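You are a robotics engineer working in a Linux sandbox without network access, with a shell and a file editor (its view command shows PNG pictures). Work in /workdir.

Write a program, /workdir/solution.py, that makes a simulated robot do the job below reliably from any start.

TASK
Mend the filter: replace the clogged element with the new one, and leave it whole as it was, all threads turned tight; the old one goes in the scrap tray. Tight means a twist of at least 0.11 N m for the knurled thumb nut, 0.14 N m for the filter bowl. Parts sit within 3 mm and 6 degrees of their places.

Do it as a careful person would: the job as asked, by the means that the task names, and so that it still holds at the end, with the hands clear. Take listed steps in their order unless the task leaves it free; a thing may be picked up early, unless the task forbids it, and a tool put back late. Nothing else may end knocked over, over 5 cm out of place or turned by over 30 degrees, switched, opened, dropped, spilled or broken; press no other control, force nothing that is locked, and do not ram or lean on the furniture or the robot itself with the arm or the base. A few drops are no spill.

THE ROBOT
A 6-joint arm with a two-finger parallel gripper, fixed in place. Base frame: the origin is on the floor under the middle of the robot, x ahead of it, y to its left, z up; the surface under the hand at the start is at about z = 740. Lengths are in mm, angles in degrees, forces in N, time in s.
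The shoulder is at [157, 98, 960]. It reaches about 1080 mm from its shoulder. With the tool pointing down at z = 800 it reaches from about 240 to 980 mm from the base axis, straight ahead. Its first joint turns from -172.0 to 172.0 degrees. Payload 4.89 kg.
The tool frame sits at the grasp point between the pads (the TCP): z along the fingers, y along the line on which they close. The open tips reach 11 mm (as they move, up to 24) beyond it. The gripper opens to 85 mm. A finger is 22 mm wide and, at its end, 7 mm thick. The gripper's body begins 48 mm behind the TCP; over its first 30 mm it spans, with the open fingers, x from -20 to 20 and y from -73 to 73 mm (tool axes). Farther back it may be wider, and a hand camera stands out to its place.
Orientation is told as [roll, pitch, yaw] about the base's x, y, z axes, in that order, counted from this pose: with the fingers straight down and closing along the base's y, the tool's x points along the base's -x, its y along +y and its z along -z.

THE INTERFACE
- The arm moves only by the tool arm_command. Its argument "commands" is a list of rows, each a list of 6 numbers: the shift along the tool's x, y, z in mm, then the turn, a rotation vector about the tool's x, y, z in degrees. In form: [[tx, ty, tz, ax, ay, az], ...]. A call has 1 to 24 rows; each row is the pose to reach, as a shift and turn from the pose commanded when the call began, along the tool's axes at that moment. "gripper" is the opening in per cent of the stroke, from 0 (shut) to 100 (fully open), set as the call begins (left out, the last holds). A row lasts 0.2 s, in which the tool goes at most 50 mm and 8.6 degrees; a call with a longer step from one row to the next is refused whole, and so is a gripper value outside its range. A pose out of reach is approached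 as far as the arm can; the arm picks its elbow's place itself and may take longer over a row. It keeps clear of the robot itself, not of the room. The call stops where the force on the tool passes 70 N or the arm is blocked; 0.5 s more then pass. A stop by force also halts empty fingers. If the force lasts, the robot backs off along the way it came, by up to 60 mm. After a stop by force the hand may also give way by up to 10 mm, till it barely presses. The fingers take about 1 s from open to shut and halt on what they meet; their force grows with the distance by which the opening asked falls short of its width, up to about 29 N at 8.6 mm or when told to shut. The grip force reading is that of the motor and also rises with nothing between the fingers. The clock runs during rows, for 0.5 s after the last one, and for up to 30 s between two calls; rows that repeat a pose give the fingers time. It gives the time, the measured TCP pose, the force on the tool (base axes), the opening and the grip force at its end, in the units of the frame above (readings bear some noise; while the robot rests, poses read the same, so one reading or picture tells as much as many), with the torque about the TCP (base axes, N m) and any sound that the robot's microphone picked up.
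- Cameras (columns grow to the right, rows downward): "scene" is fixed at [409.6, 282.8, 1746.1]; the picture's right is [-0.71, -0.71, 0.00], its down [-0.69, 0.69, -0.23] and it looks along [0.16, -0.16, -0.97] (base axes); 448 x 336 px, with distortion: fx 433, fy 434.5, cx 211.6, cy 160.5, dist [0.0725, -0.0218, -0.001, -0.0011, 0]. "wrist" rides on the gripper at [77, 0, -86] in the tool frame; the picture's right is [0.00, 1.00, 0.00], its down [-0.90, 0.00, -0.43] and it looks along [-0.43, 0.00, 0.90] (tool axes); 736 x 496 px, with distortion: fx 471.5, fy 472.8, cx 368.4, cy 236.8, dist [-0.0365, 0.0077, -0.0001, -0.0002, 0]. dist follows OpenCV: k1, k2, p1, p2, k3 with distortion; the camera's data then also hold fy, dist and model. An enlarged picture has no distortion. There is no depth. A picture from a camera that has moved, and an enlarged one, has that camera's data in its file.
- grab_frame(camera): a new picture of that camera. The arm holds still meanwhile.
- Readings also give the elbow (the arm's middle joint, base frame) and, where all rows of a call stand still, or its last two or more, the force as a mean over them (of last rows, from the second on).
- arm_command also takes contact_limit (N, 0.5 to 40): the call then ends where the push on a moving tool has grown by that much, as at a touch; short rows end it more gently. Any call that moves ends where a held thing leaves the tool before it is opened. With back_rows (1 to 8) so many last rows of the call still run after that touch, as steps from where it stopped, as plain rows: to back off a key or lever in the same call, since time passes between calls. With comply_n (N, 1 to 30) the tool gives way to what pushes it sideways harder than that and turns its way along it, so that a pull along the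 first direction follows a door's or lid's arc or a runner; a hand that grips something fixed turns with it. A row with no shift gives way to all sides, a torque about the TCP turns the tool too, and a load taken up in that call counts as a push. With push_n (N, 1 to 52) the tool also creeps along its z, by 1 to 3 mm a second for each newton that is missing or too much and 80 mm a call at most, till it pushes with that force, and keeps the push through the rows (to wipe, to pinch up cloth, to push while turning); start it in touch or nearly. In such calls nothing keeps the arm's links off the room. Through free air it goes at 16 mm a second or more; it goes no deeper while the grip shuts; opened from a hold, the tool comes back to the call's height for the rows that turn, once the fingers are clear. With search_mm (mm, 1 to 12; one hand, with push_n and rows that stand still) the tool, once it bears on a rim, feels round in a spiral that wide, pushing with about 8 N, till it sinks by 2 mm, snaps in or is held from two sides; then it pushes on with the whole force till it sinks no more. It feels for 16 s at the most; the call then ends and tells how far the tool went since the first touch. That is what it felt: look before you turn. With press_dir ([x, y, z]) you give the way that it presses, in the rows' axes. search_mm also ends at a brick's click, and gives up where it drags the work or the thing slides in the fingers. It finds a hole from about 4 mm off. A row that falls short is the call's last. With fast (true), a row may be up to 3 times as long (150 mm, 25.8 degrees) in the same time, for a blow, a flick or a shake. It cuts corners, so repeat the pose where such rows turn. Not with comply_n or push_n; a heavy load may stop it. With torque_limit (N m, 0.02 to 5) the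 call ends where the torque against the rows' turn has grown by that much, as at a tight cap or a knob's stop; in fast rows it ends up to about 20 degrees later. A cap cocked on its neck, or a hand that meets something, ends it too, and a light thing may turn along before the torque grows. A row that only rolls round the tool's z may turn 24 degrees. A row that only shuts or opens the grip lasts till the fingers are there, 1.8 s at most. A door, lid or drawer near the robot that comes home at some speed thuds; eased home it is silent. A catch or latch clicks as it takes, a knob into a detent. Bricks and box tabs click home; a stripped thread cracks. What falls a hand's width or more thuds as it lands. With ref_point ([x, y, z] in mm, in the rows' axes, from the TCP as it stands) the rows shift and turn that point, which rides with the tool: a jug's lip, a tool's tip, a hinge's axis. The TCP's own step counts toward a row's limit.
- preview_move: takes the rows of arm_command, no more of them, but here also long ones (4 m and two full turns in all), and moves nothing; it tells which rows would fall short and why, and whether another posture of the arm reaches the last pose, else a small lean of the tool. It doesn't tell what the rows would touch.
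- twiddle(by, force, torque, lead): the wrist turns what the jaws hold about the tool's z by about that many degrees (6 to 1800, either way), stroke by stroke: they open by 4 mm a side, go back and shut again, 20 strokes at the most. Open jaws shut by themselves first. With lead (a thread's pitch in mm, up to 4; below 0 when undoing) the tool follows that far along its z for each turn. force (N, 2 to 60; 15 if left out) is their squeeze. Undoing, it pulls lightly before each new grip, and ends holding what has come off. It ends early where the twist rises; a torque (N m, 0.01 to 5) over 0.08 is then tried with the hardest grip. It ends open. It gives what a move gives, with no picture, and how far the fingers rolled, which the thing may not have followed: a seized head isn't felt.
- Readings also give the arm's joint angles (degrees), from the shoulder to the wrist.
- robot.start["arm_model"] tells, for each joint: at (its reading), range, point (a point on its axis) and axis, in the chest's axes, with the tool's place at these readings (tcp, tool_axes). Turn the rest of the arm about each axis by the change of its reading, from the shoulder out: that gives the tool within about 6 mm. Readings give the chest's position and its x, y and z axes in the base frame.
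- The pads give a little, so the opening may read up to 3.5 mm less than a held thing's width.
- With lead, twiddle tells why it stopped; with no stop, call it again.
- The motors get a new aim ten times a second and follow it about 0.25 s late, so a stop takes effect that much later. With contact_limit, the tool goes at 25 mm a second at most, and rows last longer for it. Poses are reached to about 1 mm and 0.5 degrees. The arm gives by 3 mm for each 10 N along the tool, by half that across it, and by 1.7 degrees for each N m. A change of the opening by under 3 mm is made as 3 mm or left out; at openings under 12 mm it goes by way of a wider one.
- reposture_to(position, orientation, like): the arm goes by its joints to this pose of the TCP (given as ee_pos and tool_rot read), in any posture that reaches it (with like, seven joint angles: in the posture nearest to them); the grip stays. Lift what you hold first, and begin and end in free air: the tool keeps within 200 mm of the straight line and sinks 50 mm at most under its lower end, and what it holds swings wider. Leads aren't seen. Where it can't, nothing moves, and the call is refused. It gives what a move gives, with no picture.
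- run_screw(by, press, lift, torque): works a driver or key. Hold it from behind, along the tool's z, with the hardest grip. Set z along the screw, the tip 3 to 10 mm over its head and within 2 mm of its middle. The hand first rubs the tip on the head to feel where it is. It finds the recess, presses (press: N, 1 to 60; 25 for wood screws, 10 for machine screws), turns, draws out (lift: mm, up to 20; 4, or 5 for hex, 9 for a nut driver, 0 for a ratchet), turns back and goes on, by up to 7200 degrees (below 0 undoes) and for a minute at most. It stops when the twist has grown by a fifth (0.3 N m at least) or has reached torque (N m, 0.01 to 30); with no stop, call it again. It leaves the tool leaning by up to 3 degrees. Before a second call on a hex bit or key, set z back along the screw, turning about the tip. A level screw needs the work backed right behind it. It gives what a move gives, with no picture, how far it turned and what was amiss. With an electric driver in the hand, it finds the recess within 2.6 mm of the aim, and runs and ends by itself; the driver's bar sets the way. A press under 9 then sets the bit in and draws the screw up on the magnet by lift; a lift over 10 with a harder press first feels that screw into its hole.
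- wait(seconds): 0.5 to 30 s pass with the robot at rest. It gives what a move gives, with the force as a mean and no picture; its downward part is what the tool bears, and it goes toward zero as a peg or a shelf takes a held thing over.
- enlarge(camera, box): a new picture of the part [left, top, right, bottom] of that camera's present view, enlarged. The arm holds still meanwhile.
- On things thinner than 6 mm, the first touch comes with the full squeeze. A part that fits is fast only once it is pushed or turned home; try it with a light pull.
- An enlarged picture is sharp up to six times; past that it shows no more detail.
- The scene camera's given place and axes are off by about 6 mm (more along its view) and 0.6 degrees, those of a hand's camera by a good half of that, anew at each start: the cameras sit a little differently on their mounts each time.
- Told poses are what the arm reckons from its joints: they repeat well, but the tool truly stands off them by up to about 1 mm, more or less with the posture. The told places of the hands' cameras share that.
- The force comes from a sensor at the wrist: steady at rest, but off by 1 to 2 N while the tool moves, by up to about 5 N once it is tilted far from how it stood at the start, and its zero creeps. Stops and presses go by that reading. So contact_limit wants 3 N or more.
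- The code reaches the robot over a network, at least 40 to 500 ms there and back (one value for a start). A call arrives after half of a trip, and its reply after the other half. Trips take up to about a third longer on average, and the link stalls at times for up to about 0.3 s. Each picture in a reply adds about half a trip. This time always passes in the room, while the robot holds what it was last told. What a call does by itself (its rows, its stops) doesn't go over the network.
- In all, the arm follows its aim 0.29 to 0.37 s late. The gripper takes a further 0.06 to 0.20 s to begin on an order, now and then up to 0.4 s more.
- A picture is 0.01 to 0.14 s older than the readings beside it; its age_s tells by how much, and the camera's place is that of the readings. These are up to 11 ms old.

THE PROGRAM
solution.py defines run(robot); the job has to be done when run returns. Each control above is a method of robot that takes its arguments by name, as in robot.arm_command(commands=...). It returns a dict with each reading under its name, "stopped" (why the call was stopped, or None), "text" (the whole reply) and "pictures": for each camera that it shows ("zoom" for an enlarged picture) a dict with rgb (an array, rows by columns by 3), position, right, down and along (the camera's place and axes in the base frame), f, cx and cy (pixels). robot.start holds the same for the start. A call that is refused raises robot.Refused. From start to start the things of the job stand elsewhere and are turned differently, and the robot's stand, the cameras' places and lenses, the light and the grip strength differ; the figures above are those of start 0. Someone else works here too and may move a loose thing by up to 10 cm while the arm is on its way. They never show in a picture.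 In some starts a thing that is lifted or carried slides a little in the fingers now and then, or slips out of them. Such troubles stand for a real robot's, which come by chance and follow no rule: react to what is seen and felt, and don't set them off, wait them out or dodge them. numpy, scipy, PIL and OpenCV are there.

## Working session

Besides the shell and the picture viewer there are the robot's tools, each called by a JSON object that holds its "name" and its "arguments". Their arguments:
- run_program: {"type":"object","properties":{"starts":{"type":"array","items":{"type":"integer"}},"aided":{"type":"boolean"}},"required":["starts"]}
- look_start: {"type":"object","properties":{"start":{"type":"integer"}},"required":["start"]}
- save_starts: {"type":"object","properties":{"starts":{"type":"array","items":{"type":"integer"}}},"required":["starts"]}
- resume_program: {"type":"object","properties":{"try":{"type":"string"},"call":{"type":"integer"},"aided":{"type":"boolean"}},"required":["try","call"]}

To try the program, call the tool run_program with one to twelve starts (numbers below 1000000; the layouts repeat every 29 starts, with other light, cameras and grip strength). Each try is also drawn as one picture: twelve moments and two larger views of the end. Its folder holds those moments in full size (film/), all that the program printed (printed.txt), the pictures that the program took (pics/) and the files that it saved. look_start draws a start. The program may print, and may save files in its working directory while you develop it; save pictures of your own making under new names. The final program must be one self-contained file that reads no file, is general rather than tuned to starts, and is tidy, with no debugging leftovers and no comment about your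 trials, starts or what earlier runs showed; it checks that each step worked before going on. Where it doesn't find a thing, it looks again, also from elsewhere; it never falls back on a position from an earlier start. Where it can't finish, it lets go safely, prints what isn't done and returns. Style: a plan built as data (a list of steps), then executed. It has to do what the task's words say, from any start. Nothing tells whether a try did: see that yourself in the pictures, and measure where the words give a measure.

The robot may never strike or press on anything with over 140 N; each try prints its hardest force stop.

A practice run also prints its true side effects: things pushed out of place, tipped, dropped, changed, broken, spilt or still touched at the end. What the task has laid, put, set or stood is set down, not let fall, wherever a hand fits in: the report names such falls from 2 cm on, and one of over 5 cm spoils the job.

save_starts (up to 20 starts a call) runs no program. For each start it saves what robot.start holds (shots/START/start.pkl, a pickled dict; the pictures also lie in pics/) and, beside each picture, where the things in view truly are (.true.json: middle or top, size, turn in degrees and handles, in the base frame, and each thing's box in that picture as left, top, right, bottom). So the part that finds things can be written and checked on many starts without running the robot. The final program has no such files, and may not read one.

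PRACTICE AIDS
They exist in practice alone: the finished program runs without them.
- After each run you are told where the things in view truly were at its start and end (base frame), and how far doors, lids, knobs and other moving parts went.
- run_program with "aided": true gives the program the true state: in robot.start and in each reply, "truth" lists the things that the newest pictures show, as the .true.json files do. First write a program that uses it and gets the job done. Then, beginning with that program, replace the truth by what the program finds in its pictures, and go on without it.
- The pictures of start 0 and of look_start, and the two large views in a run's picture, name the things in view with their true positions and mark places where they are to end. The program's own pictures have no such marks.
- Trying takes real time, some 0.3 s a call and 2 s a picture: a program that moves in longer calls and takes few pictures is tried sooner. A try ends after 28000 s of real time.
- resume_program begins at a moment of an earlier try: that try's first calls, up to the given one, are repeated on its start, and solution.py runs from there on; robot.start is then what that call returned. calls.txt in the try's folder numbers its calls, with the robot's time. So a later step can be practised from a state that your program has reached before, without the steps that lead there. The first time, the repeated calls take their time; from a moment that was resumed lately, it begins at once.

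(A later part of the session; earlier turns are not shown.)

```bash
cd /workdir; ls runs/016_start0 | head -80; wc runs/016_start0/log.txt; cut -c1-170 runs/016_start0/log.txt | sed -n 1,200p
```

```text
calls.txt
film
film.png
log.txt
pics
printed.txt
snap_003_survey-_survey.pkl
snap_005_survey-_survey.pkl
snap_007_measure_filter-_line_up.pkl
snap_009_measure_filter-_measure_filter.pkl
snap_012_measure_filter-_measure_filter.pkl
snap_014_measure_filter-_measure_filter.pkl
snap_016_make_ready-new_line_up.pkl
snap_018_make_ready-new_pick_up.pkl
snap_025_make_ready-new_line_up.pkl
snap_032_make_ready-new_line_up.pkl
snap_035_park-guard_line_up.pkl
snap_042_park-guard_line_up.pkl
snap_049_park-guard_line_up.pkl
snap_052_park-bowl_line_up.pkl
snap_070_park-bowl_line_up.pkl
snap_077_park-bowl_line_up.pkl
snap_080_park-nut_line_up.pkl
snap_113_park-nut_line_up.pkl
snap_120_park-nut_line_up.pkl
snap_123_park-baffle_line_up.pkl
snap_130_park-baffle_line_up.pkl
snap_137_park-baffle_line_up.pkl
snap_140_scrap-clogged_line_up.pkl
snap_147_scrap-clogged_line_up.pkl
snap_154_scrap-clogged_line_up.pkl
snap_156_put_on-new_line_up.pkl
snap_158_put_on-new_pick_up.pkl
snap_166_put_on-new_line_up.pkl
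snap_173_put_on-new_line_up.pkl
snap_175_put_on-baffle_line_up.pkl
snap_177_put_on-baffle_pick_up.pkl
snap_185_put_on-baffle_line_up.pkl
snap_192_put_on-baffle_line_up.pkl
snap_194_put_on-nut_line_up.pkl
snap_196_put_on-nut_pick_up.pkl
snap_204_put_on-nut_line_up.pkl
snap_246_put_on-nut_line_up.pkl
snap_248_put_on-bowl_line_up.pkl
snap_251_put_on-bowl_pick_up.pkl
snap_260_put_on-bowl_line_up.pkl
snap_264_put_on-bowl_line_up.pkl
snap_271_put_on-bowl_line_up.pkl
snap_273_put_on-bowl_line_up.pkl
snap_276_put_on-bowl_pick_up.pkl
snap_285_put_on-bowl_line_up.pkl
snap_292_put_on-bowl_line_up.pkl
snap_299_put_on-bowl_line_up.pkl
snap_306_put_on-bowl_line_up.pkl
snap_313_put_on-bowl_line_up.pkl
snap_320_put_on-bowl_line_up.pkl
snap_328_give_up-_line_up.pkl
snap_335_give_up-_line_up.pkl
solution.py
state_000.pkl
state_005.pkl
state_014.pkl
state_032.pkl
state_049.pkl
state_077.pkl
state_120.pkl
state_137.pkl
state_154.pkl
state_173.pkl
state_192.pkl
state_246.pkl
state_324.pkl
  700  8845 43164 runs/016_start0/log.txt
       TRUE filter head 686 140 796 yaw -121 tilt 0
       TRUE new element 534 428 773 yaw -107 tilt 0
       TRUE filter bowl 686 140 833 yaw -121 tilt 0
       TRUE bowl guard 686 140 828 yaw -121 tilt 0
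       TRUE scrap tray 549 -48 752 yaw -78 tilt 0
 ===== look over the bench at call 0 cpu 0 mount [0. 0. 0. 0. 0. 0.]
 1 t1 520.3 -269.4 1129.9 r -0.1 -0.1 0.0 F -0.1 0.1 -0.6 T -0.02 w 85.2
 2 t4 620.4 29.8 1130.9 r 0.1 5.1 -0.2 F -0.1 -0.2 0.4 T 0.0 w 85.2
        TRUE knurled thumb nut 686 140 851 yaw -121 tilt 0
        TRUE clogged element 686 140 815 yaw -121 tilt 0
  3 PIC survey-_survey
 4 t7 619.4 400.0 1130.3 r 0.2 5.0 -0.2 F 0.6 0.0 -0.1 T -0.01 w 85.2
       TRUE filter service board 590 423 747 yaw -87 tilt 0
  5 PIC survey-_survey
 ===== measure the filter at call 5 cpu 2 mount [0. 0. 0. 0. 0. 0.]
 6 t11 686.2 135.1 1030.4 r 0.0 0.1 0.1 F -0.1 0.7 0.6 T -0.01 w 85.2
       TRUE air filter leaflet 909 228 873 yaw -88 tilt 0
  7 PIC measure_filter-_line_up
 < sight filter head True [687.3 137.9 740.0 tilt 0 yaw -122] 0.83
 8 t15 687.6 137.9 925.6 r -0.1 -0.2 -89.7 F 0.3 0.1 0.3 T 0.0 w 85.2
  9 PIC measure_filter-_measure_filter
 10 t21 686.7 139.0 925.1 r 0.0 -0.2 82.5 F -0.1 -0.1 0.2 T -0.01 w 85.2
 11 t22 686.7 139.0 925.0 r 0.0 -0.2 89.9 F 0.1 0.1 0.1 T -0.01 w 85.2
  12 PIC measure_filter-_measure_filter
 13 t26 686.2 139.5 925.1 r -0.1 -0.3 0.1 F 0.1 -0.3 0.2 T -0.01 w 85.2
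  14 PIC measure_filter-_measure_filter
 ===== stand the new element ready at call 14 cpu 3 mount [ 1.27 -3.4  -5.98 -0.68  0.02  0.07]
 > pick_up new element
  15 t29 533.9 426.9 916.5 r 0.0 -0.1 0.2 F 0.3 0.0 0.3 T -0.01 w 85.2
   16 PIC make_ready-new_line_up
  < sight new element True [534.1 427.7 754.0 tilt 0 yaw 0] 0.97
  < best_grasp <534.1 427.7 792.0 y0 p0.0> 10.00
  17 t30 534.3 427.6 831.9 r 0.1 0.0 0.2 F 0.4 -0.1 0.6 T 0.03 w 52.4
   18 PIC make_ready-new_pick_up
  < sight new element True [534.2 427.4 754.1 tilt 0 yaw -0] 0.89
  19 t32 534.3 427.5 823.8 r 0.1 0.0 -0.3 F 0.1 0.0 0.1 T 0.0 w 42.4
  20 t35 534.0 427.0 792.3 r 0.1 0.0 -0.3 F 0.4 -0.2 0.8 T 0.01 w 42.4
  21 t37 534.2 427.0 792.4 r -0.1 0.2 0.0 F 0.2 0.1 0.4 T 0.02 w 28.0
        TRUE new element 534 427 773 yaw -107 tilt 0
  22 t38 534.1 427.0 812.1 r -0.2 0.2 0.0 F 0.4 0.1 -0.3 T -0.01 w 28.0
        TRUE new element 534 427 793 yaw -107 tilt 0
 > set_down service board .
  23 t40 534.1 427.1 931.0 r -0.1 0.2 0.0 F 0.3 -0.4 -0.4 T -0.01 w 28.0
        TRUE new element 534 427 912 yaw -107 tilt 0
  24 t41 552.7 353.7 930.9 r -0.2 0.2 0.0 F -0.4 0.2 -0.3 T -0.01 w 28.0
        TRUE new element 553 354 912 yaw -107 tilt 0
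         TRUE new element 552 354 912 yaw -107 tilt 0
         TRUE baffle disc 686 140 839 yaw -121 tilt 0
   25 PIC make_ready-new_line_up
   < measure_grasp new element -0.14 -0.12 38.04 lean 0.33 match 0.76
  < sight service board True [590.9 422.3 740.0 tilt 0 yaw -87] 0.80
  26 t43 553.8 356.0 806.4 r 0.0 0.2 0.0 F 0.2 0.0 0.4 T 0.0 w 28.0
        TRUE new element 554 356 787 yaw -107 tilt 0
  27 t45 553.8 356.3 796.0 r 0.0 0.2 0.0 F 0.2 -0.3 0.5 T 0.0 w 28.0
        TRUE new element 554 356 777 yaw -107 tilt 0
  28 t47 553.6 356.3 790.4 r 0.0 0.2 0.0 F 0.4 -0.2 0.9 T -0.01 w 28.0 stopped in row 7: touch
        TRUE new element 554 356 771 yaw -107 tilt 0
  29 t48 553.6 356.3 790.3 r 0.0 0.2 0.0 F 0.4 -0.2 0.6 T -0.01 w 41.6
  30 t49 553.4 356.1 835.3 r 0.0 0.2 0.0 F 0.0 -0.4 -0.2 T -0.02 w 41.6
  31 t51 554.2 355.5 916.8 r 0.0 0.2 0.0 F 0.6 -0.1 0.0 T -0.04 w 41.6
   32 PIC make_ready-new_line_up
  < sight new element True [553.8 356.0 752.4 tilt 1 yaw 0] 0.98
 ===== pull off the guard at call 32 cpu 3 mount [ 1.27 -3.4  -5.98 -0.68  0.02  0.07]
 > take_off bowl guard
  33 t52 554.2 355.3 925.1 r 0.0 0.2 0.0 F -0.1 -0.2 -0.3 T -0.02 w 41.6
  34 t54 686.3 139.1 923.6 r 0.0 0.3 0.0 F 0.3 0.2 -0.4 T -0.01 w 70.8
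   35 PIC park-guard_line_up
  < sight filter head True [686.3 139.2 740.0 tilt 0 yaw -122] 0.84
  36 t56 686.5 139.2 899.8 r 0.0 0.2 0.0 F 0.1 -0.2 0.4 T 0.01 w 70.8
  37 t59 686.4 139.4 850.0 r 0.0 0.2 0.0 F 0.4 0.1 0.2 T 0.01 w 70.8
  38 t61 686.4 139.5 850.4 r 0.0 0.2 0.0 F 0.2 0.1 0.7 T 0.02 w 56.4
  39 t64 686.3 139.8 859.9 r 0.0 0.2 0.0 F 0.3 0.0 -1.2 T -0.02 w 56.4 heard: pop
        TRUE bowl guard 686 140 838 yaw -121 tilt 0
  40 t67 686.0 139.5 957.1 r 0.0 0.1 0.0 F 0.0 -0.1 -1.3 T -0.01 w 56.4
        TRUE bowl guard 686 139 935 yaw -121 tilt 0
 > set_down service board .
  41 t69 627.3 493.3 957.2 r 0.2 -0.3 0.0 F 0.0 -0.5 -0.5 T -0.01 w 56.4
        TRUE bowl guard 627 494 935 yaw -121 tilt 0
   42 PIC park-guard_line_up
   < measure_grasp bowl guard -0.25 -0.14 63.85 lean -0.02 match 0.85
  < sight service board True [590.0 422.5 740.0 tilt 0 yaw -87] 0.76
  < sight new element True [552.7 356.6 752.4 tilt 1 yaw 0] 0.96
  43 t71 626.8 494.1 831.5 r 0.0 -0.1 0.0 F 0.2 0.0 -0.4 T 0.0 w 56.4
        TRUE bowl guard 627 494 809 yaw -121 tilt 0
  44 t73 626.8 494.3 821.9 r 0.0 -0.1 0.0 F 0.3 -0.3 -0.1 T 0.02 w 56.4
        TRUE bowl guard 627 494 800 yaw -121 tilt 0
  45 t75 627.1 494.3 816.3 r 0.0 0.0 0.0 F 0.2 0.3 0.7 T 0.01 w 56.4 stopped in row 8: touch
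        TRUE bowl guard 627 494 794 yaw -121 tilt 0
  46 t77 627.0 494.3 816.3 r 0.0 0.0 0.0 F 0.1 0.3 0.4 T 0.01 w 70.4
  47 t78 627.0 494.4 861.2 r 0.0 -0.1 0.0 F 0.0 -0.1 -0.5 T -0.03 w 70.4
  48 t80 626.6 494.5 916.9 r 0.0 0.0 0.0 F -0.3 0.1 -0.9 T -0.02 w 70.4
   49 PIC park-guard_line_up
  < sight bowl guard True [626.7 494.0 752.4 tilt 0 yaw -122] 0.75
  < sight new element True [552.8 356.5 752.4 tilt 1 yaw 0] 0.96
 ===== unscrew the bowl at call 49 cpu 4 mount [ 1.27 -3.4  -5.98 -0.68  0.02  0.07]
 > take_off filter bowl
  50 t81 626.8 494.3 925.0 r 0.0 -0.1 0.0 F 0.3 0.3 -0.4 T -0.02 w 70.4
  51 t84 685.8 139.4 925.1 r 0.0 -0.1 0.0 F 0.1 0.2 -0.3 T -0.01 w 63.2
   52 PIC park-bowl_line_up
  < sight filter head True [686.0 139.0 740.0 tilt 0 yaw -122] 0.75
  53 t85 686.0 138.4 908.2 r 0.0 -0.1 0.0 F 0.3 0.0 0.4 T 0.02 w 63.2
  54 t89 685.9 138.5 851.7 r 0.0 0.0 0.0 F -0.2 -0.2 0.4 T -0.01 w 63.2
  > unscrew filter bowl 852.00
   55 t91 685.8 138.6 851.6 r -0.1 0.0 -159.5 F -0.2 0.0 0.4 T 0.0 w 58.4
   56 t92 685.8 138.6 851.6 r -0.1 0.0 -159.4 F -0.1 -0.1 0.3 T 0.01 w 58.4
   57 t96 686.0 139.4 853.9 r -0.1 0.0 160.2 F -0.9 -0.9 1.9 T -0.04 w 48.8
         TRUE filter bowl 686 140 834 yaw -162 tilt 0
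   58 t98 686.0 139.4 853.9 r -0.1 0.0 160.3 F 0.2 -1.0 -5.6 T 0.01 w 48.8
   59 t102 686.2 139.5 856.2 r -0.1 -0.1 -159.4 F -0.2 -0.6 -0.2 T -0.01 w 57.6
   60 t104 685.4 138.9 853.2 r -0.1 0.0 -159.4 F 0.4 -0.2 0.1 T 0.01 w 57.6
   61 t108 685.5 139.8 854.9 r -0.2 0.0 160.4 F -1.9 1.0 0.1 T -0.05 w 48.8
         TRUE filter bowl 686 140 836 yaw 158 tilt 0
   62 t110 685.5 139.8 854.9 r -0.2 -0.1 160.5 F -1.4 1.6 -4.7 T 0.01 w 48.8
   63 t114 686.3 138.8 857.3 r 0.1 -0.3 -159.8 F 0.5 0.5 -0.7 T -0.01 w 58.0
   64 t115 686.3 138.8 854.7 r 0.1 -0.4 -159.7 F 0.3 0.2 -0.4 T 0.0 w 58.0
   65 t119 685.9 139.4 855.8 r 0.1 0.0 160.5 F -1.2 1.4 -0.1 T -0.01 w 48.8
         TRUE filter bowl 686 139 837 yaw 118 tilt 0
   66 t121 685.8 139.3 858.0 r 0.1 0.1 160.5 F 0.0 0.4 -1.1 T -0.02 w 48.8
         TRUE filter bowl 686 139 839 yaw 118 tilt 0
  67 t123 685.6 139.1 959.3 r 0.1 0.2 160.5 F 0.1 -0.2 -1.1 T 0.0 w 48.8
        TRUE filter bowl 686 139 940 yaw 118 tilt 0
 > set_down service board .
  68 t129 638.2 382.5 959.6 r 0.0 0.1 -18.6 F 0.3 -0.6 -0.8 T -0.01 w 48.8
        TRUE filter bowl 637 383 940 yaw -59 tilt 1
  69 t131 630.4 423.9 958.6 r -0.2 0.1 -50.1 F 0.5 -0.1 -0.8 T 0.01 w 48.8
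        TRUE filter bowl 630 425 939 yaw -91 tilt 1
         TRUE filter bowl 630 425 940 yaw -90 tilt 1
   70 PIC park-bowl_line_up
   < measure_grasp filter bowl -0.50 -0.11 66.23 lean 0.06 match 0.61
  < sight service board True [590.6 422.6 740.0 tilt 0 yaw -87] 0.66
  < sight new element True [553.5 356.6 752.3 tilt 1 yaw 0] 0.96
  < sight bowl guard True [627.7 494.4 752.4 tilt 0 yaw -122] 0.83
  71 t133 631.0 424.8 834.1 r -0.1 0.1 -50.1 F 0.4 -0.3 -0.2 T 0.0 w 48.8
        TRUE filter bowl 630 425 815 yaw -90 tilt 1
  72 t135 631.2 424.9 824.8 r 0.3 0.1 -50.1 F 0.0 -0.1 0.1 T -0.01 w 48.8
        TRUE filter bowl 630 425 805 yaw -90 tilt 1
  73 t137 629.9 424.9 818.0 r -0.1 0.1 -50.1 F 0.1 0.0 0.7 T 0.0 w 48.8 stopped in row 8: touch
        TRUE filter bowl 629 425 799 yaw -90 tilt 1
  74 t138 629.9 424.9 818.0 r -0.1 0.1 -50.1 F 0.2 -0.1 0.5 T 0.0 w 62.8
        TRUE filter bowl 629 425 799 yaw -91 tilt 0
  75 t140 630.1 425.0 863.0 r 0.1 0.0 -50.1 F 0.1 -0.1 -0.6 T -0.04 w 62.8
  76 t141 630.0 424.9 916.9 r 0.1 0.0 -50.1 F 0.3 -0.4 -1.1 T -0.03 w 62.8
   77 PIC park-bowl_line_up
  < sight filter bowl True [630.7 424.5 751.8 tilt 0 yaw 149] 0.56
  < sight new element True [553.3 356.9 752.3 tilt 1 yaw 0] 0.96
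  < sight bowl guard True [627.4 494.6 752.4 tilt 0 yaw -122] 0.82
 ===== unscrew the thumb nut at call 77 cpu 5 mount [ 1.27 -3.4  -5.98 -0.68  0.02  0.07]
 > take_off thumb nut
  78 t143 629.6 424.9 925.1 r 0.1 0.0 -50.1 F 0.2 0.1 -0.6 T -0.01 w 62.8
  79 t145 686.6 138.9 925.6 r -0.1 0.0 0.0 F -0.3 0.2 -0.3 T -0.01 w 36.0
   80 PIC park-nut_line_up
  < sight filter head True [686.3 139.3 740.0 tilt 0 yaw -122] 0.79
  81 t146 685.8 139.6 887.9 r -0.2 0.0 0.0 F -0.1 -0.2 0.4 T 0.01 w 36.0
  82 t148 686.6 139.1 872.3 r -0.2 0.0 0.0 F -0.1 -0.9 0.3 T 0.01 w 36.0
  > unscrew thumb nut 872.00
   83 t151 686.7 139.3 872.1 r -0.2 0.0 -159.4 F 0.0 -0.1 0.1 T 0.0 w 30.8
   84 t152 686.7 139.3 872.1 r -0.2 0.0 -159.3 F 0.1 -0.1 0.1 T 0.0 w 30.8
   85 t156 686.3 139.4 872.9 r -0.1 0.2 160.0 F 0.8 0.6 0.3 T -0.02 w 21.6
         TRUE baffle disc 686 140 840 yaw -121 tilt 0
         TRUE knurled thumb nut 686 140 852 yaw -162 tilt 0
   86 t158 686.3 139.4 872.9 r -0.1 0.2 160.1 F 0.6 -0.1 -5.2 T 0.0 w 21.6
   87 t162 686.7 139.3 875.1 r 0.3 -0.1 -159.2 F -0.1 0.1 -0.4 T -0.02 w 30.8
   88 t163 686.4 140.2 873.3 r -0.1 -0.3 -159.1 F -0.1 -0.1 0.1 T 0.0 w 30.8
   89 t168 686.4 139.5 874.2 r 0.1 -0.1 160.5 F 0.0 0.5 0.0 T -0.03 w 22.0
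         TRUE knurled thumb nut 686 140 853 yaw 157 tilt 0
   90 t169 686.4 139.5 874.2 r 0.1 -0.2 160.6 F 0.7 0.4 -6.0 T 0.0 w 22.0
   91 t174 686.3 139.6 876.9 r 0.0 0.1 -159.5 F 0.1 0.5 -0.5 T -0.02 w 30.8
   92 t175 685.7 138.9 873.9 r 0.0 0.1 -159.5 F -0.1 0.3 -0.1 T 0.01 w 30.8
   93 t180 685.8 139.8 874.8 r 0.0 -0.1 160.3 F -2.2 1.6 0.1 T -0.03 w 22.0
         TRUE knurled thumb nut 686 140 854 yaw 117 tilt 0
   94 t181 685.8 139.8 874.8 r 0.1 -0.2 160.4 F -0.9 2.3 -4.5 T -0.01 w 22.0
   95 t186 686.5 139.2 876.9 r 0.0 0.1 -159.6 F 0.0 0.3 -0.4 T -0.02 w 30.8
   96 t187 686.6 139.3 875.0 r 0.0 0.1 -159.6 F 0.3 0.5 -0.4 T -0.01 w 30.8
   97 t191 686.4 139.5 876.0 r 0.0 0.2 160.1 F 0.5 0.0 -0.6 T -0.02 w 21.6
         TRUE knurled thumb nut 686 140 855 yaw 77 tilt 0
   98 t192 686.4 139.5 876.0 r 0.0 0.1 160.2 F 0.9 -0.2 -8.2 T -0.01 w 21.6
   99 t197 686.4 139.1 878.5 r -0.1 0.0 -159.3 F 0.2 0.3 -0.4 T -0.01 w 30.8
   100 t198 686.4 139.3 875.6 r -0.1 0.0 -159.2 F 0.0 0.0 -0.2 T 0.01 w 30.8
   101 t202 686.4 139.2 876.6 r -0.1 0.0 160.1 F 0.2 0.2 0.0 T -0.02 w 22.0
         TRUE knurled thumb nut 686 140 856 yaw 36 tilt 0
   102 t204 686.4 139.2 876.6 r -0.1 0.0 160.2 F 0.5 -0.2 -5.8 T -0.01 w 22.0
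   103 t208 686.1 139.1 879.2 r 0.1 -0.1 -159.7 F 0.4 0.0 -0.5 T -0.01 w 30.8
   104 t209 686.1 139.1 876.4 r 0.1 -0.1 -159.6 F 0.1 -0.1 -0.1 T 0.0 w 30.8
   105 t214 686.1 139.7 877.2 r 0.1 -0.1 160.4 F -0.2 0.1 -0.3 T -0.03 w 22.0
         TRUE knurled thumb nut 686 140 857 yaw -4 tilt 0
   106 t215 686.1 139.7 877.3 r 0.1 -0.1 160.5 F 0.7 0.1 -8.0 T -0.01 w 22.0
   107 t220 685.8 139.3 880.0 r -0.2 0.1 -159.3 F 0.1 0.0 -0.2 T -0.01 w 30.8
   108 t221 686.5 138.7 877.3 r -0.2 0.1 -159.3 F 0.0 0.2 -0.1 T -0.01 w 30.8
   109 t225 686.4 139.2 878.2 r -0.1 -0.1 159.9 F -0.2 0.1 -0.6 T 0.01 w 22.0
         TRUE knurled thumb nut 686 139 857 yaw -44 tilt 0
   110 t227 686.6 139.1 880.6 r -0.1 -0.1 159.9 F 0.0 -0.0 -1.2 T -0.01 w 22.0
         TRUE knurled thumb nut 686 139 860 yaw -44 tilt 0
  111 t228 686.6 139.1 919.8 r -0.1 -0.1 159.9 F -0.3 0.0 -1.3 T -0.03 w 22.0
        TRUE knurled thumb nut 686 139 899 yaw -44 tilt 0
 > set_down service board .
  112 t234 549.6 426.0 919.2 r -0.1 -0.2 0.2 F -0.2 -0.4 -0.1 T -0.02 w 22.0
        TRUE knurled thumb nut 549 426 898 yaw 156 tilt 0
   113 PIC park-nut_line_up
   < measure_grasp thumb nut -0.35 0.03 26.40 lean -0.64 match 0.62
  < sight service board True [590.3 422.1 740.0 tilt 0 yaw -87] 0.77
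```

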